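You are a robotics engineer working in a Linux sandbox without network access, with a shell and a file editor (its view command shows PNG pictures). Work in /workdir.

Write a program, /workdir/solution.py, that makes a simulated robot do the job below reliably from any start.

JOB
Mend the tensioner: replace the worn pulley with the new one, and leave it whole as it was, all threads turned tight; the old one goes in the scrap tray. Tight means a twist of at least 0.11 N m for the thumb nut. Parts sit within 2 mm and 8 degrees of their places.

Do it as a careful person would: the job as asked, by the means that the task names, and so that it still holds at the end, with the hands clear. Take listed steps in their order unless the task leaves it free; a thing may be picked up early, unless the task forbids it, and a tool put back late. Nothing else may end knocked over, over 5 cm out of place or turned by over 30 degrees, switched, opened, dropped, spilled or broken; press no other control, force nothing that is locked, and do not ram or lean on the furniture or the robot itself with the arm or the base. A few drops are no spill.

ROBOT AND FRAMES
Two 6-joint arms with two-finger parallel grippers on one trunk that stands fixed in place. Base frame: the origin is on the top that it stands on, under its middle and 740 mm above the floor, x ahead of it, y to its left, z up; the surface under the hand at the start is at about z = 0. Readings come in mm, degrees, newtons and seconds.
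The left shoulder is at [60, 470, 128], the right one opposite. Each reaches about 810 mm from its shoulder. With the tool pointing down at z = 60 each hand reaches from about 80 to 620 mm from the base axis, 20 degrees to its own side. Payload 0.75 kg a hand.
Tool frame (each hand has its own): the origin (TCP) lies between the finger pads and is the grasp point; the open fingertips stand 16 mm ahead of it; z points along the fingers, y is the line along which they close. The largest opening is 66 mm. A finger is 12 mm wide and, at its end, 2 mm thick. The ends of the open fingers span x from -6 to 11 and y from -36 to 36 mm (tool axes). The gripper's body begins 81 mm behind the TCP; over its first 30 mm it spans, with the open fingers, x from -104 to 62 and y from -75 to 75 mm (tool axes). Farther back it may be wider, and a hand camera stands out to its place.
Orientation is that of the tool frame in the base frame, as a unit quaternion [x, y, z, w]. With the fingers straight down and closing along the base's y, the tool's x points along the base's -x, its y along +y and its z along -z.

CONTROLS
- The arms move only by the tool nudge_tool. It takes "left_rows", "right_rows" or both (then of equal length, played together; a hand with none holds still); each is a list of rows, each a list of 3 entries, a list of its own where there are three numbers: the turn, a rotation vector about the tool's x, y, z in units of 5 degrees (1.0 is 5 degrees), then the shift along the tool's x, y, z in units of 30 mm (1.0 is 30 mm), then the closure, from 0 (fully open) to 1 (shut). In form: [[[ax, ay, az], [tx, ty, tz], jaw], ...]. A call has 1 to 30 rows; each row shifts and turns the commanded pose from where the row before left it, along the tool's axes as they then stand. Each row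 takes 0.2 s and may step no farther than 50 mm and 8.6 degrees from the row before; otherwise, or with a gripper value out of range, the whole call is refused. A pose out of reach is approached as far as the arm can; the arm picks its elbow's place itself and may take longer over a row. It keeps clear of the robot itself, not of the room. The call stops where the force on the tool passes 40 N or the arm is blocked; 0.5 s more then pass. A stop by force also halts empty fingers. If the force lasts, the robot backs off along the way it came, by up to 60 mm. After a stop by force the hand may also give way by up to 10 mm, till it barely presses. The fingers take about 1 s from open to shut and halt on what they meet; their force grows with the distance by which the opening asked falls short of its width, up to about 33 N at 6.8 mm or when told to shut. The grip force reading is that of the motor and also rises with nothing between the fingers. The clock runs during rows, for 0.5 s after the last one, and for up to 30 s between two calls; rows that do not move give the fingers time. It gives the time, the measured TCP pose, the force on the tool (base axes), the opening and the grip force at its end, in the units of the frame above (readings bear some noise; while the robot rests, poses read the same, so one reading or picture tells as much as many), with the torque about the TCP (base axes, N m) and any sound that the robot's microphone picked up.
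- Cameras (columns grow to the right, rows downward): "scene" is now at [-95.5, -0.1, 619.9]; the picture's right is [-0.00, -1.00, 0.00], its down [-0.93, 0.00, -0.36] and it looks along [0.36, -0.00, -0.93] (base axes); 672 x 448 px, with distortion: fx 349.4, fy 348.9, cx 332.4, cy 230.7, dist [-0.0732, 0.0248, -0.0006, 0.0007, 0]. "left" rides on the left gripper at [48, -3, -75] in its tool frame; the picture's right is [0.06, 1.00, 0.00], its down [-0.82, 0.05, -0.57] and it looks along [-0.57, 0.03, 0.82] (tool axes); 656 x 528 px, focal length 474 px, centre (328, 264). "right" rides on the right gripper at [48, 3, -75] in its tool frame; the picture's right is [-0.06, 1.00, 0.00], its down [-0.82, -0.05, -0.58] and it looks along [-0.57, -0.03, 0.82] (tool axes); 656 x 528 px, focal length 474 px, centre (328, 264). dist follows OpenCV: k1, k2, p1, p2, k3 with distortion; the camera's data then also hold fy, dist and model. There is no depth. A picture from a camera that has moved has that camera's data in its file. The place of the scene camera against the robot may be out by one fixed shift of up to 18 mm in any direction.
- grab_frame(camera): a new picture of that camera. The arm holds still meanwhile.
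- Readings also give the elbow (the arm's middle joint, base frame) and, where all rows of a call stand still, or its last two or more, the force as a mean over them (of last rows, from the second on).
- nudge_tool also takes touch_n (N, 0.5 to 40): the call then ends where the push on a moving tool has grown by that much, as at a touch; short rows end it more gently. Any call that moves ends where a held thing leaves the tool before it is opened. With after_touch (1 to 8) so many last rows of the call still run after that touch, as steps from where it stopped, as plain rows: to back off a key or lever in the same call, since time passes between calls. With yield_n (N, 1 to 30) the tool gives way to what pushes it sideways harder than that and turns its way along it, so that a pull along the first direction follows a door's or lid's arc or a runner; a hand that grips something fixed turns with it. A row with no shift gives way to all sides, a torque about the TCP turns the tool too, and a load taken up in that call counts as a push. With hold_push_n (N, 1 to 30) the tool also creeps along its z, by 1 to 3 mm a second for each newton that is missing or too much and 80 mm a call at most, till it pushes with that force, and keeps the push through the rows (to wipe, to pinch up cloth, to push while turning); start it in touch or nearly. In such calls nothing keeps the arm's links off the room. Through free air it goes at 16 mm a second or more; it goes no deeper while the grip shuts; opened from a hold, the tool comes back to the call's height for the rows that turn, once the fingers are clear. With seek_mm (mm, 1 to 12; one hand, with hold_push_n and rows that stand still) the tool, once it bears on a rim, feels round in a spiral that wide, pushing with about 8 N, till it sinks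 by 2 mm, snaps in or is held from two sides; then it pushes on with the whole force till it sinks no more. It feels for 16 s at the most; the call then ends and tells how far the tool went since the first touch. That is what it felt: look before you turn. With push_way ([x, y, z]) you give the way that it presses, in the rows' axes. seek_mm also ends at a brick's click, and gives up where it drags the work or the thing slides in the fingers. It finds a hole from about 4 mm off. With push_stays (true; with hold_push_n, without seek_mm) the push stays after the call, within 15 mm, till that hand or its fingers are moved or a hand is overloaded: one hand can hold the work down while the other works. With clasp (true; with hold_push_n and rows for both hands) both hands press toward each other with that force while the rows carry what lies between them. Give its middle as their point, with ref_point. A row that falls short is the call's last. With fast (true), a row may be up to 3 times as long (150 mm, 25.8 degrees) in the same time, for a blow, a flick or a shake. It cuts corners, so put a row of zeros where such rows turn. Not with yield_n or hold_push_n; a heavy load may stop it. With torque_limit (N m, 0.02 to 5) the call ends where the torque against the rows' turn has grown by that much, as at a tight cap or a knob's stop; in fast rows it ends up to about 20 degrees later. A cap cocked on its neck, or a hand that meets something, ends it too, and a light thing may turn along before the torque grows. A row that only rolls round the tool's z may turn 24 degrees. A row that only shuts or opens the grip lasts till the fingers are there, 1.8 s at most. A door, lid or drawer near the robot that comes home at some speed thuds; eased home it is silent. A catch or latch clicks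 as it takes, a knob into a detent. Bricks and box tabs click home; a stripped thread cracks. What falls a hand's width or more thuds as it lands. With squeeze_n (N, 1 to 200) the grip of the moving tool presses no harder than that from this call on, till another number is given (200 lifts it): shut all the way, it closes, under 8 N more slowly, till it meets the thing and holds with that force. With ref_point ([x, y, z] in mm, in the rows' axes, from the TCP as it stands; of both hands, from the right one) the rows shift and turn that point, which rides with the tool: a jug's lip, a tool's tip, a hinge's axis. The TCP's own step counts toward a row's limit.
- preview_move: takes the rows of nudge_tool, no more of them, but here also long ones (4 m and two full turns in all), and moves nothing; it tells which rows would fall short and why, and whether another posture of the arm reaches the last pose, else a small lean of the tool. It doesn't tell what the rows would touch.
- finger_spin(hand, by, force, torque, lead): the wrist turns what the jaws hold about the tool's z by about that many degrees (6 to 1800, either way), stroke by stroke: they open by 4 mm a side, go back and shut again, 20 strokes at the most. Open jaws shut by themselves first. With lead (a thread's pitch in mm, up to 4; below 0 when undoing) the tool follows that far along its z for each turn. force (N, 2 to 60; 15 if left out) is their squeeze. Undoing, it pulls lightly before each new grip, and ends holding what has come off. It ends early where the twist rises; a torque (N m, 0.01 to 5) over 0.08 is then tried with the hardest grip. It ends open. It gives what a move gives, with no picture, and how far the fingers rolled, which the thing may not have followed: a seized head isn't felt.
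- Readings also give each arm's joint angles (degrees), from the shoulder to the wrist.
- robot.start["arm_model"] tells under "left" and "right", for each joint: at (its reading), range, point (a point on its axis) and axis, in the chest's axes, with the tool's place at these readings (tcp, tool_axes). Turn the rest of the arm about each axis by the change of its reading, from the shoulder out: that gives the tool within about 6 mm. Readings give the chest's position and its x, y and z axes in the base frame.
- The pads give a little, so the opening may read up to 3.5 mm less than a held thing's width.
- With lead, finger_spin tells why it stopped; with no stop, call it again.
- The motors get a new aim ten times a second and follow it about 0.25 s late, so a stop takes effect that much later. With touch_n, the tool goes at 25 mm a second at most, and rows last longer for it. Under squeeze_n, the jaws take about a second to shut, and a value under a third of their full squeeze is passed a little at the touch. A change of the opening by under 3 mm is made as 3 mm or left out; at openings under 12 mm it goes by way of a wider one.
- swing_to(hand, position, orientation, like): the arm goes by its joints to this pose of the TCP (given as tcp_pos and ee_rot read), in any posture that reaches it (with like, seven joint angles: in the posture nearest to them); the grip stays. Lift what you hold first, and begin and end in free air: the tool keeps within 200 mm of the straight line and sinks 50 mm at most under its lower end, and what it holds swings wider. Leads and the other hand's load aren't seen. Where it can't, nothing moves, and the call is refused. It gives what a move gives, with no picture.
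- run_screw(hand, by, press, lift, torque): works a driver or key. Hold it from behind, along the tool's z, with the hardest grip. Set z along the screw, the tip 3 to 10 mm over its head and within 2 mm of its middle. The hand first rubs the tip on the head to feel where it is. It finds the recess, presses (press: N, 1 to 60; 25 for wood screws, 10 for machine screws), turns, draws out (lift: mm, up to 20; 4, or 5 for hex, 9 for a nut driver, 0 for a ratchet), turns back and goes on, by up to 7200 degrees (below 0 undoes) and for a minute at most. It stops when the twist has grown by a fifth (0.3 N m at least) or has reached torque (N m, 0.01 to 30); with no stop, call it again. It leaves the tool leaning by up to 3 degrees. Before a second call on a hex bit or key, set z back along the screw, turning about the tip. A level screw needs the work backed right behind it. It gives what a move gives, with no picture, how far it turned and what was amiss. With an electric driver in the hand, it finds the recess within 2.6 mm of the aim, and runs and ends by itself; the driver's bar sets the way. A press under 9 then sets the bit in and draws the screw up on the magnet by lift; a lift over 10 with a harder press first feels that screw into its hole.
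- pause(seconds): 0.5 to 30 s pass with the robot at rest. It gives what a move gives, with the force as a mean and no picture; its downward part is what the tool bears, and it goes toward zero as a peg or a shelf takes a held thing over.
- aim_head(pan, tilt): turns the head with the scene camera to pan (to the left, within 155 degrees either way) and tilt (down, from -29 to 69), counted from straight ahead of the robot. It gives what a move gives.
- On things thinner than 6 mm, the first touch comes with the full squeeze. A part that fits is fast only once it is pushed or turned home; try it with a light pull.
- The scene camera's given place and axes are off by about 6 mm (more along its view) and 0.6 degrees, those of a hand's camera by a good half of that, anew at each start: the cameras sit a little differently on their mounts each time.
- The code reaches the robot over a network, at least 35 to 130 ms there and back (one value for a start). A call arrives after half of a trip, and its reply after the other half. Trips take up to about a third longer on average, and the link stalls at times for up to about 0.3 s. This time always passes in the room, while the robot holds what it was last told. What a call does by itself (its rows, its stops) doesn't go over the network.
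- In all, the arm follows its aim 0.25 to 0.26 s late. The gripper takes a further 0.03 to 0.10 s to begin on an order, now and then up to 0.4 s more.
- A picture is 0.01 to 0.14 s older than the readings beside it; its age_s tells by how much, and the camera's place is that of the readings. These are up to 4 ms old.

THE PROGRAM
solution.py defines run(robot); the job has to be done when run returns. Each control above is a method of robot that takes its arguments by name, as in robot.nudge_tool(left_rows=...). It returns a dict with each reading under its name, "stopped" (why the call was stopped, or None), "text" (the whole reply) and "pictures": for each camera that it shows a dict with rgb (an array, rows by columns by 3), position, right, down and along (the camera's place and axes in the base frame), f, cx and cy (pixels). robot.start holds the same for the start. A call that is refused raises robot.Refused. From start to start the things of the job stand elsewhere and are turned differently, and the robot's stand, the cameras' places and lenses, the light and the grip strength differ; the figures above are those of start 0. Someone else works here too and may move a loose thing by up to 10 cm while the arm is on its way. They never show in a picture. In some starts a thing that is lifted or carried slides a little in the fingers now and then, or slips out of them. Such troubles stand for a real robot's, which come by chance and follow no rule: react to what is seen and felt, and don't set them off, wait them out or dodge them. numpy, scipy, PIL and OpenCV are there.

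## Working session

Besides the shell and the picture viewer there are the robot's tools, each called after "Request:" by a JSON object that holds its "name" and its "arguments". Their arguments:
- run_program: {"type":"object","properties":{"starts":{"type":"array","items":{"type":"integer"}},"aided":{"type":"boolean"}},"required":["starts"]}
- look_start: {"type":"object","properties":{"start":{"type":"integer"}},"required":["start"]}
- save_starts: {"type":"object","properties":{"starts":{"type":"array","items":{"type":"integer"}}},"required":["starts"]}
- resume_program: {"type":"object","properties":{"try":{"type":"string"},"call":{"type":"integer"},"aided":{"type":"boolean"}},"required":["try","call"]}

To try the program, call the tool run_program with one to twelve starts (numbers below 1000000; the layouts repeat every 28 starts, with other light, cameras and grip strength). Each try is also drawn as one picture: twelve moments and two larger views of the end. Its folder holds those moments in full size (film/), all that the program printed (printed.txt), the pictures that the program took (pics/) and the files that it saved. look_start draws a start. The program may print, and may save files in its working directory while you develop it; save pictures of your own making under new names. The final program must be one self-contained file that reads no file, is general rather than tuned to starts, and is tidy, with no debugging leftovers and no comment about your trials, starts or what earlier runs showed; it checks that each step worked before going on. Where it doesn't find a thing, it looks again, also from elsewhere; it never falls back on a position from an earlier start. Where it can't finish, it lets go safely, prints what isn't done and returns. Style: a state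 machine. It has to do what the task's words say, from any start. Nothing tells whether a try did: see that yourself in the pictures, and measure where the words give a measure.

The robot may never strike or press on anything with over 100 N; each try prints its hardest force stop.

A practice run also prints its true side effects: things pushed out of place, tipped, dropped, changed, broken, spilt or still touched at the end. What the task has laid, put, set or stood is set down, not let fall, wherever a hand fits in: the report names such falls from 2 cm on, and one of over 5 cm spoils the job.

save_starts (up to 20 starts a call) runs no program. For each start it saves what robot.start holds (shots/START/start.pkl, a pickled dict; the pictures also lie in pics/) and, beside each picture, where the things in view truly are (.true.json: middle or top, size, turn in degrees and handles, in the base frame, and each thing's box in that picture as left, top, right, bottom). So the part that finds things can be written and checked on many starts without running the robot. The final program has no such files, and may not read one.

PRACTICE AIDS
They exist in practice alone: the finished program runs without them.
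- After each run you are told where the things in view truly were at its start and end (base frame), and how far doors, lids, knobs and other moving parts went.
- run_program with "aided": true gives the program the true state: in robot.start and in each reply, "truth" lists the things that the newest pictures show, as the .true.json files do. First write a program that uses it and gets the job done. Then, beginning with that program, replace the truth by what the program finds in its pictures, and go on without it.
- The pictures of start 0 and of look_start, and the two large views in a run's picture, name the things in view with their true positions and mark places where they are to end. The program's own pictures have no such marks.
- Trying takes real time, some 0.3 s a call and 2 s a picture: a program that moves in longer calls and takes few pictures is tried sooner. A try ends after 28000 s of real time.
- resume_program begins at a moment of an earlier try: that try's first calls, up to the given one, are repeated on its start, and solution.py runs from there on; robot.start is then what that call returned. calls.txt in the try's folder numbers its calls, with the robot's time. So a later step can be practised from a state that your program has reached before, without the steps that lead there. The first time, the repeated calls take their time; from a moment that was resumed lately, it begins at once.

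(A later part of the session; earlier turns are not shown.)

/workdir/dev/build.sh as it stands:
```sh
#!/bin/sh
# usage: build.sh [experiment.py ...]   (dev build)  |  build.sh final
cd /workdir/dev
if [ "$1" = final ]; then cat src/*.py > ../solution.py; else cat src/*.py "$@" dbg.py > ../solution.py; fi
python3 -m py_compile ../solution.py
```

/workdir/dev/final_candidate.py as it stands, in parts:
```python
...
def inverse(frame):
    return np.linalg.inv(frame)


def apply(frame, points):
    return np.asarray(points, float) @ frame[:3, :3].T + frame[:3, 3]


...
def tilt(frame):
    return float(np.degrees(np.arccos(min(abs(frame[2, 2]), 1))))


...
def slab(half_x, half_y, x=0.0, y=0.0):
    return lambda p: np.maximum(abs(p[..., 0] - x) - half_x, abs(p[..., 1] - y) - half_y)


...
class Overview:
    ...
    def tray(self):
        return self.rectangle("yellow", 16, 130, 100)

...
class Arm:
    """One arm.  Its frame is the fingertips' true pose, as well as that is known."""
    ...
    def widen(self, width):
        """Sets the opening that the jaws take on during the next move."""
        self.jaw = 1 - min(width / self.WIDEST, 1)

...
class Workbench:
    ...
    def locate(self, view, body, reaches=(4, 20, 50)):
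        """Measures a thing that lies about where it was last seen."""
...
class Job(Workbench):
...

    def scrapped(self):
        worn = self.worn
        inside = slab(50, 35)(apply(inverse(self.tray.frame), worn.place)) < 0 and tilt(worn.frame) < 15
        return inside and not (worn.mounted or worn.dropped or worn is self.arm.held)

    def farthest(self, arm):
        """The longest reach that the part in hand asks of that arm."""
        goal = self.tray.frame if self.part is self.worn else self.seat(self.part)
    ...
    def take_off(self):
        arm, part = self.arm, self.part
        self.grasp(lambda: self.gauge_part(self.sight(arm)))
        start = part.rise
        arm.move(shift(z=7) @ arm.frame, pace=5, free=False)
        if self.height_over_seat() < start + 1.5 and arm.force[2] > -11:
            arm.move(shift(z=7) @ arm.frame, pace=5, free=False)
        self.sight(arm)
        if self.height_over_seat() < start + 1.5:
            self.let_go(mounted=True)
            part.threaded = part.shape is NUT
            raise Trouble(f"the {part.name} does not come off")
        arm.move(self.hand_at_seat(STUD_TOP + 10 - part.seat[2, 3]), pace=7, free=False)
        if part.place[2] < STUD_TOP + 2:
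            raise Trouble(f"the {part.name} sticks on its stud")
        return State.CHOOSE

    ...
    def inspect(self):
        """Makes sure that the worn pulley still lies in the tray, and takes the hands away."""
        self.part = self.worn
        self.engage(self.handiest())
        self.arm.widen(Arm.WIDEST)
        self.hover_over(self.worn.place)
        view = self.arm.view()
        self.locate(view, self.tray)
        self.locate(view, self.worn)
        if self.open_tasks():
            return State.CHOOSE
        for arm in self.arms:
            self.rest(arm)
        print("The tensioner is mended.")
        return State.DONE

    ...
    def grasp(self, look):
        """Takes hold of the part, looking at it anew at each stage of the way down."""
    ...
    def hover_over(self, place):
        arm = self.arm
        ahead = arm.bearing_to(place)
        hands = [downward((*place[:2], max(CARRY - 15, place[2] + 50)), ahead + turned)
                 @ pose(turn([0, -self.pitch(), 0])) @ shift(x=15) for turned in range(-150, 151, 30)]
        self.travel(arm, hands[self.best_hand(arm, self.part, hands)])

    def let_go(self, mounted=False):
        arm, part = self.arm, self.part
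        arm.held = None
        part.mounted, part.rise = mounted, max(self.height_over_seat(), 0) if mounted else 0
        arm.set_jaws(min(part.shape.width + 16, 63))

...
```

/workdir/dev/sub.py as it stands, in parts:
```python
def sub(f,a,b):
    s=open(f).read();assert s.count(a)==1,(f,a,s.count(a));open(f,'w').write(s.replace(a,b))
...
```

Request:
{"name": "run_program", "arguments": {"starts": [200,201,202,203,204,205,206,207,208,209], "aided": true}}

```text
start 200: the program ran to its end; ended at 1132 s after 874 calls; force stops 0; side effects: none; picture: runs/030_start200/film.png
truly, at the start (base frame, mm): tensioner arm middle [142.0, 35.0, 33.0], turned -106.0 degrees; pulley middle [115.0, 208.0, 21.0], turned -95.0 degrees; pulley middle [132.0, 2.0, 45.0], turned -106.0 degrees; cage side plate middle [142.0, 35.0, 55.0], turned -106.0 degrees; thumb nut middle [151.0, 67.0, 64.0], turned -106.0 degrees; thumb nut middle [132.0, 2.0, 64.0], turned -106.0 degrees; worn pulley middle [151.0, 67.0, 45.0], turned -106.0 degrees; scrap tray top [92.0, -147.0, 4.0], turned -92.0 degrees; tensioner leaflet middle [366.0, -27.0, 133.0], turned -82.0 degrees; spare part board middle [115.0, 208.0, 12.0], turned -95.0 degrees; scrap tray middle [92.0, -147.0, 13.0], turned -92.0 degrees
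truly, at the end (base frame, mm): tensioner arm middle [140.0, 36.0, 33.0], turned -108.0 degrees; pulley middle [150.0, 69.0, 45.0], turned 132.0 degrees; pulley middle [130.0, 4.0, 45.0], turned -108.0 degrees; cage side plate middle [140.0, 36.0, 55.0], turned -108.0 degrees; thumb nut middle [150.0, 69.0, 64.0], turned 15.0 degrees; thumb nut middle [130.0, 4.0, 64.0], turned -167.0 degrees; worn pulley middle [92.0, -149.0, 8.0], turned -167.0 degrees; scrap tray top [92.0, -147.0, 4.0], turned -92.0 degrees; orange t-shirt middle [303.0, -550.0, 30.0], its own corners (two of the hem, then the upper outer ends) [[226.0, -529.0, 2.0], [292.0, -579.0, 5.0], [291.0, -636.0, 1.0], [248.0, -461.0, 1.0]], the middle of its top edge [402.0, -575.0, 9.0], 18% lying open; spare part board middle [115.0, 208.0, 12.0], turned -95.0 degrees; scrap tray middle [92.0, -147.0, 13.0], turned -92.0 degrees; tensioner leaflet middle [366.0, -27.0, 133.0], turned -82.0 degrees
[292s c184] FAULT first thumb nut [-11. 219.  34.]
[292s c185] SET_ASIDE: the held thing left the tool
[440s c298] FAULT new pulley [162.  65.  82.]
[441s c299] MOUNT: the held thing left the tool
[656s c510] MOUNT: the first thumb nut is not in sight
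[689s c528] PICK_UP: the first thumb nut is not in sight
[901s c697] The first thumb nut is tight at 0.25 N m.
[1116s c868] The second thumb nut is tight at 0.26 N m.
[1132s c874] The tensioner is mended.
[1132s c874] END

start 201: the program ran to its end; ended at 909 s after 670 calls; force stops 0; side effects: none; picture: runs/030_start201/film.png
truly, at the start (base frame, mm): tensioner arm middle [163.0, -26.0, 33.0], turned -84.0 degrees; pulley middle [121.0, 265.0, 21.0], turned -107.0 degrees; pulley middle [166.0, -59.0, 45.0], turned -84.0 degrees; cage side plate middle [163.0, -26.0, 55.0], turned -84.0 degrees; thumb nut middle [159.0, 8.0, 64.0], turned -84.0 degrees; thumb nut middle [166.0, -59.0, 64.0], turned -84.0 degrees; worn pulley middle [159.0, 8.0, 45.0], turned -84.0 degrees; scrap tray top [137.0, -231.0, 4.0], turned -77.0 degrees; tensioner leaflet middle [390.0, -30.0, 133.0], turned -84.0 degrees; scrap tray middle [137.0, -231.0, 13.0], turned -77.0 degrees; orange t-shirt middle [303.0, -550.0, 30.0], its own corners (two of the hem, then the upper outer ends) [[226.0, -529.0, 2.0], [292.0, -579.0, 5.0], [291.0, -636.0, 1.0], [248.0, -461.0, 1.0]], the middle of its top edge [402.0, -575.0, 9.0], 18% lying open; spare part board middle [121.0, 265.0, 12.0], turned -107.0 degrees
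truly, at the end (base frame, mm): tensioner arm middle [163.0, -25.0, 33.0], turned -84.0 degrees; pulley middle [159.0, 9.0, 45.0], turned -84.0 degrees; pulley middle [166.0, -59.0, 45.0], turned -84.0 degrees; bearing cover middle [159.0, 8.0, 51.0], turned -77.0 degrees; bearing cover middle [166.0, -59.0, 51.0], turned -84.0 degrees; cage side plate middle [163.0, -25.0, 55.0], turned -84.0 degrees; thumb nut middle [159.0, 8.0, 64.0], turned -136.0 degrees; thumb nut middle [166.0, -59.0, 64.0], turned -147.0 degrees; worn pulley middle [134.0, -230.0, 8.0], turned -91.0 degrees; scrap tray top [135.0, -227.0, 4.0], turned -77.0 degrees; orange t-shirt middle [303.0, -550.0, 30.0], its own corners (two of the hem, then the upper outer ends) [[226.0, -529.0, 2.0], [292.0, -579.0, 5.0], [291.0, -636.0, 1.0], [248.0, -461.0, 1.0]], the middle of its top edge [402.0, -575.0, 9.0], 18% lying open; spare part board middle [120.0, 266.0, 12.0], turned -107.0 degrees; scrap tray middle [135.0, -227.0, 13.0], turned -77.0 degrees; tensioner leaflet middle [390.0, -30.0, 133.0], turned -84.0 degrees
[275s c168] FAULT first thumb nut [  33. -160.   57.]
[276s c169] SET_ASIDE: the held thing left the tool
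[419s c283] FAULT new pulley [134. 213.  88.]
[420s c284] MOUNT: the held thing left the tool
[709s c520] The first thumb nut is tight at 0.36 N m.
[894s c664] The second thumb nut is tight at 0.24 N m.
[909s c670] The tensioner is mended.
[909s c670] END

start 202: the program ran to its end; ended at 1062 s after 790 calls; force stops 0; side effects: none; picture: runs/030_start202/film.png
truly, at the start (base frame, mm): tensioner arm middle [189.0, 71.0, 33.0], turned -82.0 degrees; pulley middle [68.0, 284.0, 21.0], turned -78.0 degrees; pulley middle [194.0, 38.0, 45.0], turned -82.0 degrees; cage side plate middle [189.0, 71.0, 55.0], turned -82.0 degrees; thumb nut middle [185.0, 105.0, 64.0], turned -82.0 degrees; thumb nut middle [194.0, 38.0, 64.0], turned -82.0 degrees; worn pulley middle [185.0, 105.0, 45.0], turned -82.0 degrees; scrap tray top [115.0, -132.0, 4.0], turned -86.0 degrees; tensioner leaflet middle [394.0, 91.0, 133.0], turned -100.0 degrees; scrap tray middle [115.0, -132.0, 13.0], turned -86.0 degrees; spare part board middle [68.0, 284.0, 12.0], turned -78.0 degrees; orange t-shirt middle [303.0, -450.0, 30.0], its own corners (two of the hem, then the upper outer ends) [[226.0, -429.0, 2.0], [292.0, -479.0, 5.0], [291.0, -536.0, 1.0], [248.0, -361.0, 1.0]], the middle of its top edge [402.0, -475.0, 9.0], 18% lying open
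truly, at the end (base frame, mm): tensioner arm middle [189.0, 71.0, 33.0], turned -82.0 degrees; pulley middle [185.0, 105.0, 45.0], turned -67.0 degrees; pulley middle [194.0, 38.0, 45.0], turned -82.0 degrees; cage side plate middle [189.0, 71.0, 55.0], turned -83.0 degrees; thumb nut middle [185.0, 105.0, 64.0], turned 112.0 degrees; thumb nut middle [194.0, 38.0, 64.0], turned -140.0 degrees; worn pulley middle [114.0, -131.0, 8.0], turned -55.0 degrees; scrap tray top [115.0, -132.0, 4.0], turned -86.0 degrees; orange t-shirt middle [303.0, -450.0, 30.0], its own corners (two of the hem, then the upper outer ends) [[226.0, -429.0, 2.0], [292.0, -479.0, 5.0], [291.0, -536.0, 1.0], [248.0, -361.0, 1.0]], the middle of its top edge [402.0, -475.0, 9.0], 18% lying open; spare part board middle [69.0, 284.0, 12.0], turned -78.0 degrees; tensioner leaflet middle [394.0, 91.0, 133.0], turned -100.0 degrees; scrap tray middle [115.0, -132.0, 13.0], turned -86.0 degrees
[452s c323] FAULT bearing cover [183. 103.  82.]
[453s c324] MOUNT: the held thing left the tool
[562s c433] FAULT first thumb nut [183. 106.  87.]
[563s c434] MOUNT: the held thing left the tool
[828s c618] The first thumb nut is tight at 0.25 N m.
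[1029s c773] The second thumb nut is tight at 0.27 N m.
[1062s c790] The tensioner is mended.
[1062s c790] END

start 203: the program ran to its end; ended at 1153 s after 842 calls; force stops 0; side effects: none; picture: runs/030_start203/film.png
truly, at the start (base frame, mm): tensioner arm middle [101.0, 101.0, 33.0], turned -89.0 degrees; pulley middle [152.0, 317.0, 21.0], turned -113.0 degrees; pulley middle [102.0, 67.0, 45.0], turned -89.0 degrees; cage side plate middle [101.0, 101.0, 55.0], turned -89.0 degrees; thumb nut middle [100.0, 135.0, 64.0], turned -89.0 degrees; thumb nut middle [102.0, 67.0, 64.0], turned -89.0 degrees; worn pulley middle [100.0, 135.0, 45.0], turned -89.0 degrees; scrap tray top [137.0, -104.0, 4.0], turned -87.0 degrees; orange t-shirt middle [303.0, -450.0, 30.0], its own corners (two of the hem, then the upper outer ends) [[226.0, -429.0, 2.0], [292.0, -479.0, 5.0], [291.0, -536.0, 1.0], [248.0, -361.0, 1.0]], the middle of its top edge [402.0, -475.0, 9.0], 18% lying open; spare part board middle [152.0, 317.0, 12.0], turned -113.0 degrees; tensioner leaflet middle [380.0, 60.0, 133.0], turned -78.0 degrees
truly, at the end (base frame, mm): tensioner arm middle [101.0, 105.0, 33.0], turned -89.0 degrees; pulley middle [100.0, 139.0, 45.0], turned -89.0 degrees; pulley middle [102.0, 71.0, 45.0], turned -89.0 degrees; cage side plate middle [101.0, 104.0, 55.0], turned -89.0 degrees; thumb nut middle [100.0, 139.0, 64.0], turned 162.0 degrees; thumb nut middle [102.0, 71.0, 64.0], turned -158.0 degrees; worn pulley middle [133.0, -104.0, 8.0], turned -27.0 degrees; scrap tray top [136.0, -106.0, 4.0], turned -87.0 degrees; orange t-shirt middle [303.0, -450.0, 30.0], its own corners (two of the hem, then the upper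 outer ends) [[226.0, -429.0, 2.0], [292.0, -479.0, 5.0], [291.0, -536.0, 1.0], [248.0, -361.0, 1.0]], the middle of its top edge [402.0, -475.0, 9.0], 18% lying open; spare part board middle [152.0, 317.0, 12.0], turned -113.0 degrees; scrap tray middle [136.0, -106.0, 13.0], turned -87.0 degrees; tensioner leaflet middle [380.0, 60.0, 133.0], turned -78.0 degrees
[281s c174] TAKE_OFF: the first thumb nut does not come off
[324s c202] FAULT first thumb nut [240. -17.  34.]
[324s c203] SET_ASIDE: the held thing left the tool
[504s c350] PICK_UP: the bearing cover is not in sight
[666s c482] FAULT first thumb nut [203.  25.  88.]
[667s c483] MOUNT: the held thing left the tool
[881s c643] The first thumb nut is tight at 0.25 N m.
[1119s c825] The second thumb nut is tight at 0.27 N m.
[1153s c842] The tensioner is mended.
[1153s c842] END

start 204: the program ran to its end; ended at 1060 s after 812 calls; force stops 0; side effects: none; picture: runs/030_start204/film.png
truly, at the start (base frame, mm): tensioner arm middle [187.0, 55.0, 33.0], turned -111.0 degrees; pulley middle [112.0, 260.0, 21.0], turned -93.0 degrees; pulley middle [175.0, 23.0, 45.0], turned -111.0 degrees; cage side plate middle [187.0, 55.0, 55.0], turned -111.0 degrees; thumb nut middle [199.0, 87.0, 64.0], turned -111.0 degrees; thumb nut middle [175.0, 23.0, 64.0], turned -111.0 degrees; worn pulley middle [199.0, 87.0, 45.0], turned -111.0 degrees; scrap tray top [90.0, -229.0, 4.0], turned -120.0 degrees; tensioner leaflet middle [385.0, -46.0, 133.0], turned -92.0 degrees; spare part board middle [112.0, 260.0, 12.0], turned -93.0 degrees; scrap tray middle [90.0, -229.0, 13.0], turned -120.0 degrees
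truly, at the end (base frame, mm): tensioner arm middle [187.0, 55.0, 33.0], turned -111.0 degrees; pulley middle [199.0, 87.0, 45.0], turned -112.0 degrees; pulley middle [174.0, 24.0, 45.0], turned -111.0 degrees; cage side plate middle [187.0, 55.0, 55.0], turned -111.0 degrees; thumb nut middle [199.0, 87.0, 64.0], turned -170.0 degrees; thumb nut middle [174.0, 24.0, 64.0], turned 130.0 degrees; worn pulley middle [87.0, -233.0, 8.0], turned -44.0 degrees; scrap tray top [87.0, -232.0, 4.0], turned -121.0 degrees; orange t-shirt middle [303.0, -550.0, 30.0], its own corners (two of the hem, then the upper outer ends) [[226.0, -529.0, 2.0], [292.0, -579.0, 5.0], [291.0, -636.0, 1.0], [248.0, -461.0, 1.0]], the middle of its top edge [402.0, -575.0, 9.0], 18% lying open; spare part board middle [111.0, 261.0, 12.0], turned -93.0 degrees; scrap tray middle [87.0, -232.0, 13.0], turned -121.0 degrees; tensioner leaflet middle [385.0, -46.0, 133.0], turned -92.0 degrees
[283s c179] FAULT first thumb nut [129. 177.  36.]
[284s c180] SET_ASIDE: the held thing left the tool
[444s c306] FAULT new pulley [144. 199.  87.]
[445s c307] MOUNT: the held thing left the tool
[786s c600] The first thumb nut is tight at 0.25 N m.
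[1044s c806] The second thumb nut is tight at 0.24 N m.
[1060s c812] The tensioner is mended.
[1060s c812] END

start 205: the program ran to its end; ended at 618 s after 411 calls; force stops 1, the hardest at 42 N; side effects: none; picture: runs/030_start205/film.png
truly, at the start (base frame, mm): tensioner arm middle [119.0, 49.0, 33.0], turned -78.0 degrees; pulley middle [105.0, 233.0, 21.0], turned -73.0 degrees; pulley middle [126.0, 16.0, 45.0], turned -78.0 degrees; cage side plate middle [119.0, 49.0, 55.0], turned -78.0 degrees; thumb nut middle [112.0, 82.0, 64.0], turned -78.0 degrees; thumb nut middle [126.0, 16.0, 64.0], turned -78.0 degrees; worn pulley middle [112.0, 82.0, 45.0], turned -78.0 degrees; scrap tray top [139.0, -182.0, 4.0], turned -81.0 degrees; tensioner leaflet middle [387.0, 7.0, 133.0], turned -90.0 degrees; scrap tray middle [139.0, -182.0, 13.0], turned -81.0 degrees; spare part board middle [105.0, 233.0, 12.0], turned -73.0 degrees
truly, at the end (base frame, mm): tensioner arm middle [119.0, 49.0, 33.0], turned -78.0 degrees; pulley middle [105.0, 233.0, 21.0], turned -73.0 degrees; pulley middle [126.0, 16.0, 45.0], turned -78.0 degrees; bearing cover middle [212.0, 27.0, 2.0], turned -50.0 degrees; bearing cover middle [126.0, 16.0, 51.0], turned -78.0 degrees; cage side plate middle [211.0, 120.0, 15.0], turned -92.0 degrees; thumb nut middle [212.0, 155.0, 7.0], turned -107.0 degrees; thumb nut middle [210.0, 86.0, 7.0], turned 172.0 degrees; worn pulley middle [128.0, -100.0, 8.0], turned -71.0 degrees; scrap tray top [143.0, -137.0, 4.0], turned -98.0 degrees; orange t-shirt middle [304.0, -550.0, 30.0], its own corners (two of the hem, then the upper outer ends) [[226.0, -529.0, 2.0], [292.0, -579.0, 5.0], [291.0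, -636.0, 1.0], [248.0, -461.0, 1.0]], the middle of its top edge [402.0, -575.0, 9.0], 18% lying open; spare part board middle [105.0, 233.0, 12.0], turned -73.0 degrees; scrap tray middle [143.0, -137.0, 13.0], turned -98.0 degrees
[360s c239] FAULT bearing cover [213.  10.  67.]
[361s c240] SET_ASIDE: the held thing left the tool
[416s c277] FAULT worn pulley [ 147. -198.   90.]
[417s c278] SCRAP: the held thing left the tool
[454s c301] PICK_UP: the right hand does not get into place
[482s c322] PICK_UP: the fingers missed the worn pulley
[488s c328] PICK_UP: the worn pulley is not in sight
[532s c353] PICK_UP: the fingers missed the worn pulley
[557s c367] PICK_UP: the right arm stopped: stopped in row 6 (right hand): the force on the tool passed its limit at 42 N (the readings are from after the stop); the commanded pose is now the measured one
[569s c379] PICK_UP: the right hand does not get into place
[582s c390] PICK_UP: the right hand does not get into place
[610s c408] PICK_UP: the fingers missed the worn pulley
[618s c411] Not done: scrap the worn pulley, mount the new pulley, mount the bearing cover, mount the side plate, mount the first thumb nut, mount the second thumb nut
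[618s c411] END

start 206: the program ran to its end; ended at 1072 s after 777 calls; force stops 0; side effects: none; picture: runs/030_start206/film.png
truly, at the start (base frame, mm): tensioner arm middle [188.0, -42.0, 33.0], turned -111.0 degrees; pulley middle [146.0, 167.0, 21.0], turned -86.0 degrees; pulley middle [176.0, -73.0, 45.0], turned -111.0 degrees; cage side plate middle [188.0, -42.0, 55.0], turned -111.0 degrees; thumb nut middle [200.0, -10.0, 64.0], turned -111.0 degrees; thumb nut middle [176.0, -73.0, 64.0], turned -111.0 degrees; worn pulley middle [200.0, -10.0, 45.0], turned -111.0 degrees; scrap tray top [110.0, -227.0, 4.0], turned -79.0 degrees; tensioner leaflet middle [392.0, -81.0, 133.0], turned -94.0 degrees; spare part board middle [146.0, 167.0, 12.0], turned -86.0 degrees; scrap tray middle [110.0, -227.0, 13.0], turned -79.0 degrees; orange t-shirt middle [303.0, -650.0, 30.0], its own corners (two of the hem, then the upper outer ends) [[226.0, -629.0, 2.0], [292.0, -679.0, 5.0], [291.0, -736.0, 1.0], [248.0, -561.0, 1.0]], the middle of its top edge [402.0, -675.0, 9.0], 18% lying open
truly, at the end (base frame, mm): tensioner arm middle [188.0, -42.0, 33.0], turned -111.0 degrees; pulley middle [201.0, -10.0, 45.0], turned -51.0 degrees; pulley middle [176.0, -74.0, 45.0], turned -104.0 degrees; bearing cover middle [200.0, -10.0, 51.0], turned -102.0 degrees; bearing cover middle [176.0, -74.0, 51.0], turned -104.0 degrees; cage side plate middle [188.0, -41.0, 55.0], turned -111.0 degrees; thumb nut middle [200.0, -10.0, 64.0], turned 169.0 degrees; thumb nut middle [176.0, -74.0, 64.0], turned 122.0 degrees; worn pulley middle [111.0, -229.0, 8.0], turned -4.0 degrees; scrap tray top [113.0, -227.0, 4.0], turned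 -79.0 degrees; orange t-shirt middle [303.0, -650.0, 30.0], its own corners (two of the hem, then the upper outer ends) [[226.0, -629.0, 2.0], [292.0, -679.0, 5.0], [291.0, -736.0, 1.0], [248.0, -561.0, 1.0]], the middle of its top edge [402.0, -675.0, 9.0], 18% lying open; scrap tray middle [113.0, -227.0, 13.0], turned -79.0 degrees; spare part board middle [146.0, 167.0, 12.0], turned -86.0 degrees; tensioner leaflet middle [392.0, -81.0, 133.0], turned -94.0 degrees
[387s c252] FAULT worn pulley [209. -34.  86.]
[388s c253] SCRAP: the held thing left the tool
[631s c452] FAULT first thumb nut [  21. -216.   80.]
[632s c453] MOUNT: the held thing left the tool
[848s c616] The first thumb nut is tight at 0.29 N m.
[1057s c771] The second thumb nut is tight at 0.31 N m.
[1072s c777] The tensioner is mended.
[1072s c777] END

start 207: the simulator could not run this start; take another

start 208: the program ran to its end; ended at 1218 s after 844 calls; force stops 0; side effects: none; picture: runs/030_start208/film.png
truly, at the start (base frame, mm): tensioner arm middle [148.0, 62.0, 33.0], turned -81.0 degrees; pulley middle [133.0, 248.0, 21.0], turned -97.0 degrees; pulley middle [153.0, 29.0, 45.0], turned -81.0 degrees; cage side plate middle [148.0, 62.0, 55.0], turned -81.0 degrees; thumb nut middle [142.0, 96.0, 64.0], turned -81.0 degrees; thumb nut middle [153.0, 29.0, 64.0], turned -81.0 degrees; worn pulley middle [142.0, 96.0, 45.0], turned -81.0 degrees; scrap tray top [131.0, -249.0, 4.0], turned -100.0 degrees; tensioner leaflet middle [363.0, 40.0, 133.0], turned -84.0 degrees; spare part board middle [133.0, 248.0, 12.0], turned -97.0 degrees; scrap tray middle [131.0, -249.0, 13.0], turned -100.0 degrees
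truly, at the end (base frame, mm): tensioner arm middle [148.0, 62.0, 33.0], turned -81.0 degrees; pulley middle [142.0, 96.0, 45.0], turned -80.0 degrees; pulley middle [153.0, 29.0, 45.0], turned -80.0 degrees; cage side plate middle [147.0, 62.0, 55.0], turned 99.0 degrees; thumb nut middle [142.0, 96.0, 64.0], turned -146.0 degrees; thumb nut middle [153.0, 28.0, 64.0], turned -154.0 degrees; worn pulley middle [138.0, -242.0, 8.0], turned -172.0 degrees; scrap tray top [139.0, -240.0, 4.0], turned -98.0 degrees; orange t-shirt middle [304.0, -550.0, 30.0], its own corners (two of the hem, then the upper outer ends) [[226.0, -529.0, 2.0], [292.0, -579.0, 5.0], [291.0, -636.0, 1.0], [248.0, -461.0, 1.0]], the middle of its top edge [402.0, -575.0, 9.0], 18% lying open; spare part board middle [133.0, 249.0, 12.0], turned -97.0 degrees; scrap tray middle [139.0, -240.0, 13.0], turned -98.0 degrees; tensioner leaflet middle [363.0, 40.0, 133.0], turned -84.0 degrees
[427s c268] FAULT worn pulley [ 148. -206.   88.]
[428s c269] SCRAP: the held thing left the tool
[472s c292] PICK_UP: the right hand does not get into place
[629s c419] FAULT side plate [ 19. 199.  87.]
[630s c420] MOUNT: the held thing left the tool
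[964s c658] The first thumb nut is tight at 0.23 N m.
[1202s c838] The second thumb nut is tight at 0.31 N m.
[1218s c844] The tensioner is mended.
[1218s c844] END

start 209: the program ran to its end; ended at 1092 s after 764 calls; force stops 0; side effects: none; picture: runs/030_start209/film.png
truly, at the start (base frame, mm): tensioner arm middle [155.0, -1.0, 33.0], turned -110.0 degrees; pulley middle [85.0, 204.0, 21.0], turned -62.0 degrees; pulley middle [143.0, -33.0, 45.0], turned -110.0 degrees; cage side plate middle [155.0, -1.0, 55.0], turned -110.0 degrees; thumb nut middle [166.0, 31.0, 64.0], turned -110.0 degrees; thumb nut middle [143.0, -33.0, 64.0], turned -110.0 degrees; worn pulley middle [166.0, 31.0, 45.0], turned -110.0 degrees; scrap tray top [144.0, -188.0, 4.0], turned -86.0 degrees; tensioner leaflet middle [383.0, -8.0, 133.0], turned -79.0 degrees; scrap tray middle [144.0, -188.0, 13.0], turned -86.0 degrees; spare part board middle [85.0, 204.0, 12.0], turned -62.0 degrees; orange t-shirt middle [304.0, -550.0, 30.0], its own corners (two of the hem, then the upper outer ends) [[226.0, -529.0, 2.0], [292.0, -579.0, 5.0], [291.0, -636.0, 1.0], [248.0, -461.0, 1.0]], the middle of its top edge [402.0, -575.0, 9.0], 18% lying open
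truly, at the end (base frame, mm): tensioner arm middle [155.0, 0.0, 33.0], turned -110.0 degrees; pulley middle [167.0, 31.0, 45.0], turned -50.0 degrees; pulley middle [143.0, -32.0, 45.0], turned -110.0 degrees; cage side plate middle [155.0, 0.0, 55.0], turned -110.0 degrees; thumb nut middle [166.0, 31.0, 64.0], turned 165.0 degrees; thumb nut middle [143.0, -32.0, 64.0], turned 116.0 degrees; worn pulley middle [141.0, -187.0, 8.0], turned -129.0 degrees; scrap tray top [142.0, -183.0, 4.0], turned -86.0 degrees; orange t-shirt middle [304.0, -550.0, 30.0], its own corners (two of the hem, then the upper outer ends) [[226.0, -529.0, 2.0], [292.0, -579.0, 5.0], [291.0, -636.0, 1.0], [248.0, -461.0, 1.0]], the middle of its top edge [402.0, -575.0, 9.0], 18% lying open; scrap tray middle [142.0, -183.0, 13.0], turned -86.0 degrees; spare part board middle [85.0, 204.0, 12.0], turned -62.0 degrees; tensioner leaflet middle [383.0, -8.0, 133.0], turned -79.0 degrees
[328s c201] FAULT side plate [181. 143.  87.]
[329s c202] SET_ASIDE: the held thing left the tool
[606s c410] FAULT first thumb nut [196. 180.  87.]
[607s c411] MOUNT: the held thing left the tool
[858s c597] The first thumb nut is tight at 0.26 N m.
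[1076s c758] The second thumb nut is tight at 0.22 N m.
[1092s c764] The tensioner is mended.
[1092s c764] END
```

```bash
cd /workdir/dev; ./build.sh final
```

```text
(no output)
```

```bash
cd /workdir; ls -d runs/*start95 runs/*start207 runs/*start11 runs/*start39 runs/*start67 2>&1; grep -A48 "FAULT worn" runs/030_start205/log.txt | cut -c1-170; echo; grep -A24 "FAULT worn" runs/030_start208/log.txt | cut -c1-170
```

```text
ls: cannot access 'runs/*start95': No such file or directory
ls: cannot access 'runs/*start207': No such file or directory
runs/023_start11
runs/024_start11
runs/026_start39
runs/028_start67
[416s c277 p54] !! FAULT worn pulley [ 147. -198.   90.]
[417s c278 p54] !! SCRAP: the held thing left the tool
[417s c278 p54] STATE recover worn pulley right
[419s c280 p54]   jaws (14.0,) 14.0 [0.8 0.6 0.8]
[420s c281 p54] STATE search worn pulley right
[429s c288 p56]   detect worn pulley [ 143.77 -199.39   90.64] True [ 109.72 -172.58   12.99] 24 [  0.97 288.  ]
[442s c289 p56] STATE pick_up worn pulley right
[445s c292 p57]   locate worn pulley [ 109.09 -172.46   12.78] [-0.63  0.11 -0.21 -0.74  0.89  0.15] worn p:0.82/282
[448s c295 p58]   locate worn pulley [ 109.2  -172.     11.83] [ 0.11  0.46 -0.95 -0.27  0.07  0.08] worn p:0.87/285
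[450s c297 p59]   locate worn pulley [ 109.26 -172.14   11.69] [ 0.06 -0.13 -0.14 -0.01 -0.1  -0.13] worn p:0.85/284
[450s c297 p59]   trim [-0.02  1.09 -3.37 -0.04 -0.01  0.07]
[451s c298 p59]   trim [-0.04  0.53 -3.37 -0.17  0.02  0.26]
[452s c299 p59]   trim [ 0.07  0.3  -3.68 -0.26 -0.06  0.28]
[453s c300 p59]   trim [ 0.05 -0.11 -3.67 -0.32  0.03  0.29]
[454s c301 p59] !! PICK_UP: the right hand does not get into place
[454s c301 p59] STATE recover worn pulley right
[463s c305 p59] STATE pick_up worn pulley right
[467s c308 p60]   locate worn pulley [ 109.05 -171.25   13.04] [-0.2   0.89  1.35  0.33  0.08  0.09] worn p:0.79/282
[470s c311 p61]   locate worn pulley [ 109.   -171.23   11.94] [-0.06  0.02 -1.1  -0.32 -0.1  -0.11] worn p:0.88/285
[472s c313 p62]   locate worn pulley [ 109.3  -170.89   12.02] [ 0.31  0.34  0.08  0.13  0.2  -0.14] worn p:0.83/284
[472s c313 p62]   trim [-0.95  1.85 -3.34  0.32  0.17  0.18]
[473s c314 p62]   trim [-0.7   0.36 -3.42 -0.04 -0.2   0.62]
[474s c315 p62]   trim [-0.71  0.07 -3.42 -0.04 -0.2   0.62]
[475s c316 p62]   trim [-0.59 -0.4  -3.35 -0.24 -0.33  0.58]
[477s c318 p62]   touch True 17.6->17.7 [ -1.4 -10.3  23.7]
[479s c320 p62]   jaws (0,) 0.0 [-1.6 -2.7  1.1]
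[482s c322 p62]   jaws (70,) 63.7 [-4.7 -3.8 24.5]
[482s c322 p62] !! PICK_UP: the fingers missed the worn pulley
[482s c322 p62] STATE recover worn pulley right
[486s c325 p62] STATE pick_up worn pulley right
[488s c328 p63]   FAIL locate the worn pulley is not in sight worn p:0.14/277
[488s c328 p63] !! PICK_UP: the worn pulley is not in sight
[488s c328 p63] STATE recover worn pulley right
[491s c330 p63] STATE search worn pulley right
[499s c337 p65]   detect worn pulley [ 109.3  -170.89   12.02] True [ 126.29 -167.56    3.21] 0 [  0.98 289.  ]
[513s c338 p65] STATE pick_up worn pulley right
[517s c341 p66]   locate worn pulley [ 126.04 -167.64    3.15] [-0.26 -0.08 -0.06 -0.05  0.11  0.04] worn p:0.96/285
[522s c344 p67]   locate worn pulley [ 125.46 -166.86    3.31] [-0.58  0.78  0.16  0.13  0.16  0.28] worn p:0.86/285
[524s c346 p68]   locate worn pulley [ 125.15 -158.05    3.37] [-0.31  8.8   0.06  0.06  0.01 -0.29] worn p:0.83/245
[524s c346 p68]   trim [-0.99  8.27 -2.86 -0.05  0.03  0.01]
[525s c347 p68]   trim [-0.27  2.32  0.3   0.08  0.03  0.01]
[527s c349 p68]   touch True 6.2->5.9 [-0.5 -1.7  9.2]
[530s c351 p68]   jaws (0,) 36.7 [-0.2 -1.2  6.5]
[532s c353 p68]   jaws (70,) 65.9 [-1.5  1.   0.4]
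[532s c353 p68] !! PICK_UP: the fingers missed the worn pulley
[532s c353 p68] STATE recover worn pulley right
[546s c358 p68] STATE pick_up worn pulley right
[550s c361 p69]   locate worn pulley [ 123.21 -147.28    3.29] [-1.94 10.77 -0.09  0.12  0.43 -1.55] worn p:0.97/202
[553s c364 p70]   locate worn pulley [ 123.52 -145.65    3.24] [ 0.31  1.63 -0.05 -0.3  -0.43 -0.75] worn p:0.92/201

[427s c268 p54] !! FAULT worn pulley [ 148. -206.   88.]
[428s c269 p54] !! SCRAP: the held thing left the tool
[428s c269 p54] STATE recover worn pulley right
[430s c271 p54]   jaws (14.0,) 14.1 [-0.4  1.9  0.3]
[432s c272 p54] STATE search worn pulley right
[441s c279 p56]   detect worn pulley [ 144.67 -207.18   90.53] True [ 157.84 -209.01    4.37] 0 [  0.99 288.  ]
[455s c280 p56] STATE pick_up worn pulley right
[460s c283 p57]   locate worn pulley [ 157.47 -208.5     4.27] [-0.37  0.51 -0.1  -0.19 -0.1   0.12] worn p:0.95/288
[466s c286 p58]   locate worn pulley [ 157.13 -208.66    3.92] [-0.33 -0.15 -0.36  0.24  0.06 -0.02] worn p:0.95/287
[468s c288 p59]   locate worn pulley [ 158.71 -207.54    3.91] [ 1.57  1.11 -0.01 -0.1   0.16 -0.05] worn p:0.92/286
[468s c288 p59]   trim [ 0.74 -0.86 -4.11 -0.43  0.33  0.07]
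[469s c289 p59]   trim [-0.2  -1.64 -3.69 -0.74  0.49 -0.03]
[470s c290 p59]   trim [-0.46 -1.94 -3.58 -0.79  0.64 -0.03]
[471s c291 p59]   trim [-0.72 -2.16 -3.58 -0.85  0.53 -0.19]
[472s c292 p59] !! PICK_UP: the right hand does not get into place
[472s c292 p59] STATE recover worn pulley right
[481s c296 p59] STATE pick_up worn pulley right
[485s c299 p60]   locate worn pulley [ 161.4  -205.22    3.86] [ 2.69  2.33 -0.05 -0.09 -0.12 -0.37] worn p:0.96/288
[489s c302 p61]   locate worn pulley [ 161.05 -205.35    3.65] [-0.34 -0.13 -0.21 -0.17  0.09  0.11] worn p:0.95/286
[491s c304 p62]   locate worn pulley [ 162.43 -202.09    3.74] [1.38 3.26 0.09 0.29 0.14 1.01] worn p:0.91/286
[491s c304 p62]   trim [-0.28  0.8  -4.93 -0.22  0.48  1.08]
[492s c305 p62]   trim [-1.   -1.68 -1.9  -0.59  0.53  0.58]
[493s c306 p62]   trim [-1.08 -1.55 -1.81 -0.49  0.47  0.22]
[494s c307 p62]   trim [-1.08 -1.55 -1.81 -0.49  0.47  0.22]
[496s c309 p62]   touch True 8.6->8.2 [-1.1 -6.6 18.7]
```

Request:
{"name": "look_start", "arguments": {"start": 95}}

```text
start 95: the simulator could not run this start; take another
```

```bash
cd /workdir; grep -B14 -A30 "!! MOUNT: the first thumb" runs/030_start200/log.txt | grep -v trim | cut -c1-250; echo; grep -B8 -A8 "not in sight" runs/028_start61/log.txt | grep -v trim | cut -c1-250 | head -24
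```

```text
[650s c501 p112]   sight [-0.1   0.14 -0.07  0.07 -0.07  0.01] first :0.73/63 tensio:1.00/163 good p:0.90/29 new pu:0.99/138 side p:0.92/50 held [ 0.53 -0.94 11.95 -0.85  0.34 -0.36] grip [-0.77  0.05 10.15] 7.6 F [ 1.  -2.4  0.3]
[651s c503 p113]   sight [-0.1  -0.06 -0.07 -0.03 -0.01 -0.07] first :0.73/63 tensio:1.00/161 good p:0.93/29 new pu:0.98/137 side p:0.80/49 held [-0.19 -0.48 11.88 -0.65  0.62 -0.86] grip [-0.73  0.04 10.1 ] 7.7 F [ 0.7 -2.8 -0.8]
[654s c506 p113]   touch False 78.8->72.4 [-0.4  1.9  2.4]
[654s c507 p114]   sight [ 0.13 -0.24 -0.07 -0.07 -0.1   0.01] first :0.83/63 tensio:1.00/154 good p:0.86/29 new pu:0.98/125 side p:1.00/37 held [-0.56  1.24  5.41  0.78  0.92 -0.84] grip [-0.64  0.05 10.03] 8.0 F [-0.4  1.9  2.4]
[656s c509 p114]   jaws (37.5,) 37.1 [-0.5  0.2 -0.3]
[656s c510 p115]   sight [ 0.04 -0.21  0.    0.07 -0.03  0.09] tensio:0.96/230 good p:0.92/39 new pu:0.98/135 side p:1.00/71 first :0.09/80
[656s c510 p115]   gauge first thumb nut False rise 5.41 yaw 90.0 [ 0.1 80. ]
[656s c510 p115] !! MOUNT: the first thumb nut is not in sight
[656s c510 p115] STATE recover first thumb nut left
[663s c513 p115] STATE search first thumb nut left
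[668s c517 p116]   sight [-0.15  0.35  0.01 -0.01  0.    0.08] tensio:0.90/317 good p:1.00/124 new pu:1.00/162 side p:0.99/146
[673s c520 p117]   sight [ 0.08  0.26  0.42 -0.07  0.05 -0.02] tensio:0.95/243 good p:0.99/101 new pu:0.98/145 side p:1.00/111
[673s c520 p117]   gauge first thumb nut False rise 5.41 yaw 90.0 [ 0.09 80.  ]
[673s c520 p117]   detect first thumb nut [161.88  65.03  62.41] False [161.88  65.03  62.41] 0 [ 0.14 80.  ]
[682s c524 p118]   sight [-0.28  0.31 -0.45 -0.18 -0.01  0.03] tensio:0.85/281 good p:0.99/129 new pu:1.00/162 side p:0.99/147
[682s c524 p118]   gauge first thumb nut False rise 5.41 yaw 90.0 [ 0.04 80.  ]
[682s c524 p118]   detect first thumb nut [161.88  65.03  62.41] True [162.14 106.    22.27] 0 [ 0.79 80.  ]
[685s c525 p118] STATE pick_up first thumb nut left
[689s c528 p119]   FAIL locate the first thumb nut is not in sight first :0.35/71
[689s c528 p119] !! PICK_UP: the first thumb nut is not in sight
[689s c528 p119] STATE recover first thumb nut left
[692s c530 p119] STATE search first thumb nut left
[699s c537 p121]   detect first thumb nut [162.14 106.    22.27] True [161.45 106.13  22.58] 0 [ 0.96 80.  ]
[701s c538 p121] STATE pick_up first thumb nut left
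[706s c541 p122]   locate first thumb nut [162.1  106.4   22.59] [ 0.65  0.27  0.    0.04  0.   -0.  ] first :0.75/80
[707s c544 p123]   locate first thumb nut [162.27 106.15  22.65] [ 0.17 -0.25  0.06 -0.06 -0.04  0.  ] first :0.76/80
[709s c546 p124]   locate first thumb nut [162.42 106.6   22.69] [0.15 0.46 0.04 0.08 0.03 0.  ] first :0.86/80
[712s c549 p124]   jaws (0,) 20.8 [ 0.1  0.5 -1.1]
[714s c551 p125] STATE mount first thumb nut left
[717s c554 p126]   sight [-0.04 -0.14 -0.    0.02 -0.11 -0.01] first :1.00/63 tensio:1.00/165 good p:1.00/31 new pu:1.00/127 side p:1.00/39 held [-1.24  3.8  20.95  0.36  0.38 -0.06] grip [ 1.89 -0.18  4.88] 0.9 F [-1.4  7.6 -0.5]
[718s c556 p127]   sight [ 0.21 -0.21  0.02 -0.   -0.06 -0.07] first :1.00/63 tensio:1.00/161 good p:0.93/29 new pu:0.99/127 side p:1.00/39 held [-0.19  0.8  13.31 -0.14  0.24  0.01] grip [ 1.86 -0.24  4.88] 1.1 F [ 0.5 -0.6  2.8]
[723s c562 p128]   sight [ 0.08 -0.1  -0.14  0.03  0.03 -0.07] first :1.00/63 tensio:1.00/161 good p:0.93/29 new pu:0.98/130 side p:1.00/39 held [ 0.28 -0.83 12.22 -0.26  0.24 -0.08] grip [ 1.95 -0.24  4.8 ] 1.1 F [ 1.1 -1.2  0. ]

[59s c35 p9]   jaws (34,) 34.1 [ 0.   1.8 -0.2]
[63s c37 p10]   sight [-0.15 -0.09  0.31  0.04  0.03 -0.1 ] tensio:0.88/167 good p:1.00/74 side p:1.00/41 second:0.56/80
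[63s c37 p10]   gauge second thumb nut True rise 1.91 yaw -0.0 [ 0.56 80.  ]
[65s c38 p10]   jaws (0, 18.0) 20.5 [0.2 2.8 0.8]
[69s c39 p10]   spin (-310.0,) {} None rolled -309.6 tq -0.00 open 20.3 [-1.6 -1.7  2.2]
[70s c40 p10]   jaws (34,) 34.3 [1.  2.6 0.8]
[74s c42 p11]   sight [ 0.08 -0.12  0.07 -0.02 -0.11 -0.05] tensio:0.89/166 good p:1.00/75 side p:1.00/41 second:0.56/80
[74s c42 p11]   gauge second thumb nut False rise 2.77 yaw -0.0 [ 0.26 80.  ]
[74s c42 p11] !! UNSCREW: the second thumb nut is not in sight
[74s c42 p11] STATE recover second thumb nut right
[77s c44 p11] STATE search second thumb nut right
[86s c49 p12]   sight [-0.08 -0.01 -0.44  0.07  0.09  0.13] tensio:0.89/353 good p:0.98/161 worn p:0.80/106 side p:0.87/111 first :0.86/80
[90s c52 p13]   sight [ 0.47 -0.64 -0.82  0.01  0.18 -0.03] tensio:0.84/215 good p:0.94/159 worn p:0.76/100 side p:0.77/111 first :0.88/80
[90s c52 p13]   gauge second thumb nut True rise 1.54 yaw -0.0 [ 0.86 80.  ]
[90s c52 p13]   gauge second thumb nut True rise 2.11 yaw 0.0 [ 0.84 80.  ]
[91s c53 p13] STATE unscrew second thumb nut right
[102s c56 p14]   sight [-0.19  0.31 -0.05  0.04 -0.12 -0.08] tensio:0.89/171 good p:1.00/113 side p:1.00/40 second:0.77/81
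```

```bash
cd /workdir/dev; cat sub.py; cat mkresume.py; python3 - <<'EOF'
from sub import *
sub(J,'''    def scrapped(self):
        worn = self.worn
        inside = slab(50, 35)(apply(inverse(self.tray.frame), worn.place)) < 0 and tilt(worn.frame) < 15
        return inside and not (worn.mounted or worn.dropped or worn is self.arm.held)
''','''    def scrapped(self):
        """Whether the worn pulley lies in the tray.  If it fell in, one try is made to lay it in the middle."""
        worn = self.worn
        inside = slab(50, 35)(apply(inverse(self.tray.frame), worn.place)) < 0 and tilt(worn.frame) < 15
        astray = worn.dropped and self.troubles[worn] < 2
        return inside and not (worn.mounted or astray or worn is self.arm.held)
''')
sub(J,'''        arm, part = self.arm, self.part
        self.grasp(lambda: self.locate(arm.view(), part))
''','''        arm, part = self.arm, self.part
        if part is self.worn:
            self.look_into_tray()
        self.grasp(lambda: self.locate(arm.view(), part))
''')
sub(J,'''        self.arm.widen(Arm.WIDEST)
        self.hover_over(self.worn.place)
        view = self.arm.view()
        self.locate(view, self.tray)
        self.locate(view, self.worn)
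''','''        self.locate(self.look_into_tray(), self.worn)
''')
sub(J,'''    def let_go(self, mounted=False):
''','''    def look_into_tray(self):
        self.arm.widen(Arm.WIDEST)
        self.hover_over(self.tray.place)
        view = self.arm.view()
        self.locate(view, self.tray)
        return view

    def let_go(self, mounted=False):
''')
EOF
python3 mkresume.py 030_start205 289; ./build.sh resume.py; sed -n 286,292p ../runs/030_start205/calls.txt | cut -c1-150
```

```text
def sub(f,a,b):
    s=open(f).read();assert s.count(a)==1,(f,a,s.count(a));open(f,'w').write(s.replace(a,b))
def between(f,a,b,new):
    s=open(f).read();i=s.index(a);j=s.index(b,i+1) if b else len(s);open(f,'w').write(s[:i]+new+s[j:])
G,B,C,D,A,W,J=['/workdir/dev/src/'+n for n in('a_geom.py','b_shapes.py','c_view.py','d_scene.py','e_arm.py','f_work.py','g_job.py')]
#!/usr/bin/env python3
# mkresume.py RUN [call] : lists the snapshots, or writes resume.py for that call
import sys,pickle,base64,zlib
import show
D=pickle.load(open(show.rundir(sys.argv[1])+'/dbg.pkl','rb'))
if len(sys.argv)<3: print(' '.join(f'{n}:{s[0]}' for n,s in D['snap'].items()))
else:
    n=int(sys.argv[2]);s=D['snap'][n]
    R=dict(n=n,state=sys.argv[3] if len(sys.argv)>3 else s[0],snap=s[1],start=D['start'],scene=D['scene'])
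    open('/workdir/dev/resume.py','w').write('\nRESUME=%r\n'%base64.b64encode(zlib.compress(pickle.dumps(R))))
286 424.4 s preview_move
287 428.6 s nudge_tool
288 428.7 s grab_frame
289 441.5 s swing_to
290 441.6 s preview_move
291 445.4 s nudge_tool
292 445.5 s grab_frame
```

Request:
{"name": "resume_program", "arguments": {"try": "030_start205", "call": 289, "aided": true}}

```text
start 205: the program ran to its end; ended at 1070 s after 513 calls; force stops 0; side effects: none; picture: runs/032_start205/film.png
truly, at the start (base frame, mm): tensioner arm middle [119.0, 49.0, 33.0], turned -78.0 degrees; pulley middle [105.0, 233.0, 21.0], turned -73.0 degrees; pulley middle [126.0, 16.0, 45.0], turned -78.0 degrees; cage side plate middle [119.0, 49.0, 55.0], turned -78.0 degrees; thumb nut middle [112.0, 82.0, 64.0], turned -78.0 degrees; thumb nut middle [126.0, 16.0, 64.0], turned -78.0 degrees; worn pulley middle [112.0, 82.0, 45.0], turned -78.0 degrees; scrap tray top [139.0, -182.0, 4.0], turned -81.0 degrees; tensioner leaflet middle [387.0, 7.0, 133.0], turned -90.0 degrees; scrap tray middle [139.0, -182.0, 13.0], turned -81.0 degrees; spare part board middle [105.0, 233.0, 12.0], turned -73.0 degrees
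truly, at the end (base frame, mm): tensioner arm middle [119.0, 49.0, 33.0], turned -79.0 degrees; pulley middle [113.0, 82.0, 45.0], turned -79.0 degrees; pulley middle [126.0, 16.0, 45.0], turned -79.0 degrees; cage side plate middle [119.0, 49.0, 55.0], turned -79.0 degrees; thumb nut middle [112.0, 83.0, 64.0], turned -123.0 degrees; thumb nut middle [126.0, 16.0, 64.0], turned -156.0 degrees; worn pulley middle [119.0, -149.0, 8.0], turned -71.0 degrees; scrap tray top [146.0, -168.0, 4.0], turned -70.0 degrees; orange t-shirt middle [304.0, -550.0, 30.0], its own corners (two of the hem, then the upper outer ends) [[226.0, -529.0, 2.0], [292.0, -579.0, 5.0], [291.0, -636.0, 1.0], [248.0, -461.0, 1.0]], the middle of its top edge [402.0, -575.0, 9.0], 18% lying open; spare part board middle [105.0, 233.0, 12.0], turned -73.0 degrees; scrap tray middle [146.0, -168.0, 13.0], turned -70.0 degrees
[458s c305] PICK_UP: the right hand does not get into place
[482s c328] PICK_UP: the fingers missed the worn pulley
[514s c350] PICK_UP: the fingers missed the worn pulley
[851s c640] The first thumb nut is tight at 0.23 N m.
[1054s c796] The second thumb nut is tight at 0.34 N m.
[1070s c802] The tensioner is mended.
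[1070s c802] END
```

```bash
cd /workdir/dev; ./build.sh final; d=$(ls -d ../runs/031* | head -1); head -60 $d/log.txt | grep -v trim | cut -c1-170
```

```text
ls: cannot access '../runs/031*': No such file or directory
head: cannot open '/log.txt' for reading: No such file or directory
```

```bash
cd /workdir/dev; head -50 ../runs/032_start205/log.txt | grep -v trim | cut -c1-170
```

```text
[0s c289 p0] STATE pick_up worn pulley right
[446s c292 p1]   locate scrap tray [ 139.4  -197.49   -0.49] [-2.25  2.47 -0.49 -0.08  0.01  0.27] scrap :1.00/122
[448s c295 p2]   locate worn pulley [ 109.29 -172.44   12.7 ] [-0.43  0.13 -0.28 -0.5   0.97  0.18] worn p:0.82/282
[450s c298 p3]   locate worn pulley [ 109.24 -172.22   12.26] [-0.06  0.22 -0.45 -0.52 -0.08  0.04] worn p:0.86/285
[452s c300 p4]   locate worn pulley [ 109.05 -172.48   12.27] [-0.19 -0.26  0.01  0.02  0.26 -0.13] worn p:0.83/284
[458s c305 p4] !! PICK_UP: the right hand does not get into place
[458s c305 p4] STATE recover worn pulley right
[462s c308 p4] STATE pick_up worn pulley right
[465s c311 p5]   locate scrap tray [ 139.54 -196.9    -0.64] [ 0.14  0.59 -0.15  0.1  -0.03 -0.03] scrap :1.00/114
[467s c314 p6]   locate worn pulley [ 109.46 -171.81   12.44] [ 0.42  0.68  0.18  0.1  -0.44  0.02] worn p:0.81/282
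[469s c317 p7]   locate worn pulley [ 109.32 -171.82   12.31] [-0.15 -0.01 -0.14 -0.26  0.17  0.09] worn p:0.89/285
[471s c319 p8]   locate worn pulley [ 109.25 -171.9    12.15] [-0.07 -0.08 -0.15  0.02  0.03 -0.18] worn p:0.82/284
[477s c324 p8]   touch True 17.6->17.6 [-2.2 -8.4 21.5]
[479s c326 p8]   jaws (0,) 20.9 [-1.7 -2.1  5.9]
[482s c328 p8]   jaws (70,) 65.5 [-0.8  2.   3.6]
[482s c328 p8] !! PICK_UP: the fingers missed the worn pulley
[482s c328 p8] STATE recover worn pulley right
[491s c332 p8] STATE pick_up worn pulley right
[496s c335 p9]   locate scrap tray [ 138.88 -194.98   -0.59] [-0.66  1.91  0.05 -0.03 -0.14  0.79] scrap :1.00/115
[498s c338 p10]   locate worn pulley [ 113.17 -167.15    4.41] [  3.92   4.74  -7.75   3.47 -22.48   0.88] worn p:0.96/280
[500s c341 p11]   locate worn pulley [ 113.57 -166.69    3.87] [ 0.4   0.47 -0.54  0.02 -0.58  0.07] worn p:0.88/284
[502s c343 p12]   locate worn pulley [ 113.57 -166.17    3.59] [-0.    0.52 -0.28  0.67 -0.39 -0.02] worn p:0.76/282
[506s c346 p12]   touch True 6.5->5.0 [-0.3  1.   5.6]
[512s c348 p12]   jaws (0,) 56.5 [0.2 3.7 1.6]
[514s c350 p12]   jaws (70,) 65.9 [-0.9 -0.1  1.7]
[514s c350 p12] !! PICK_UP: the fingers missed the worn pulley
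[514s c350 p12] STATE recover worn pulley right
[524s c354 p12] STATE pick_up new pulley left
[529s c357 p13]   locate new pulley [104.51 216.09  17.25] [ 1.39  1.21  0.25 -0.56  0.1  29.41] new pu:1.00/288
[531s c360 p14]   locate new pulley [104.37 215.99  17.24] [-0.13 -0.1  -0.02  0.43  0.1   0.15] new pu:1.00/288
[533s c362 p15]   locate new pulley [104.25 215.97  17.05] [-0.12 -0.02 -0.19 -0.15 -0.02 -0.13] new pu:1.00/286
[536s c365 p15]   touch False 19.8->14.4 [-0.6  3.8 -0.1]
[538s c367 p15]   jaws (0,) 53.3 [-0.8  1.9 -0.8]
[540s c369 p16] STATE mount new pulley left
[544s c372 p17]   sight [-0.76 -0.14  0.04 -0.04 -0.02  0.13] new pu:0.84/274 tensio:0.93/246 good p:1.00/159 other :0.85/59 held [ 0.33  1.81 40.86 -0.64 -0.38  0.05] gr
[546s c374 p18]   sight [ 0.05 -0.15  0.16  0.05 -0.08  0.04] new pu:0.89/274 tensio:0.92/249 good p:0.97/175 other :0.67/57 held [-0.16 -0.33 30.19 -0.15  0.03  0.07] gr
```

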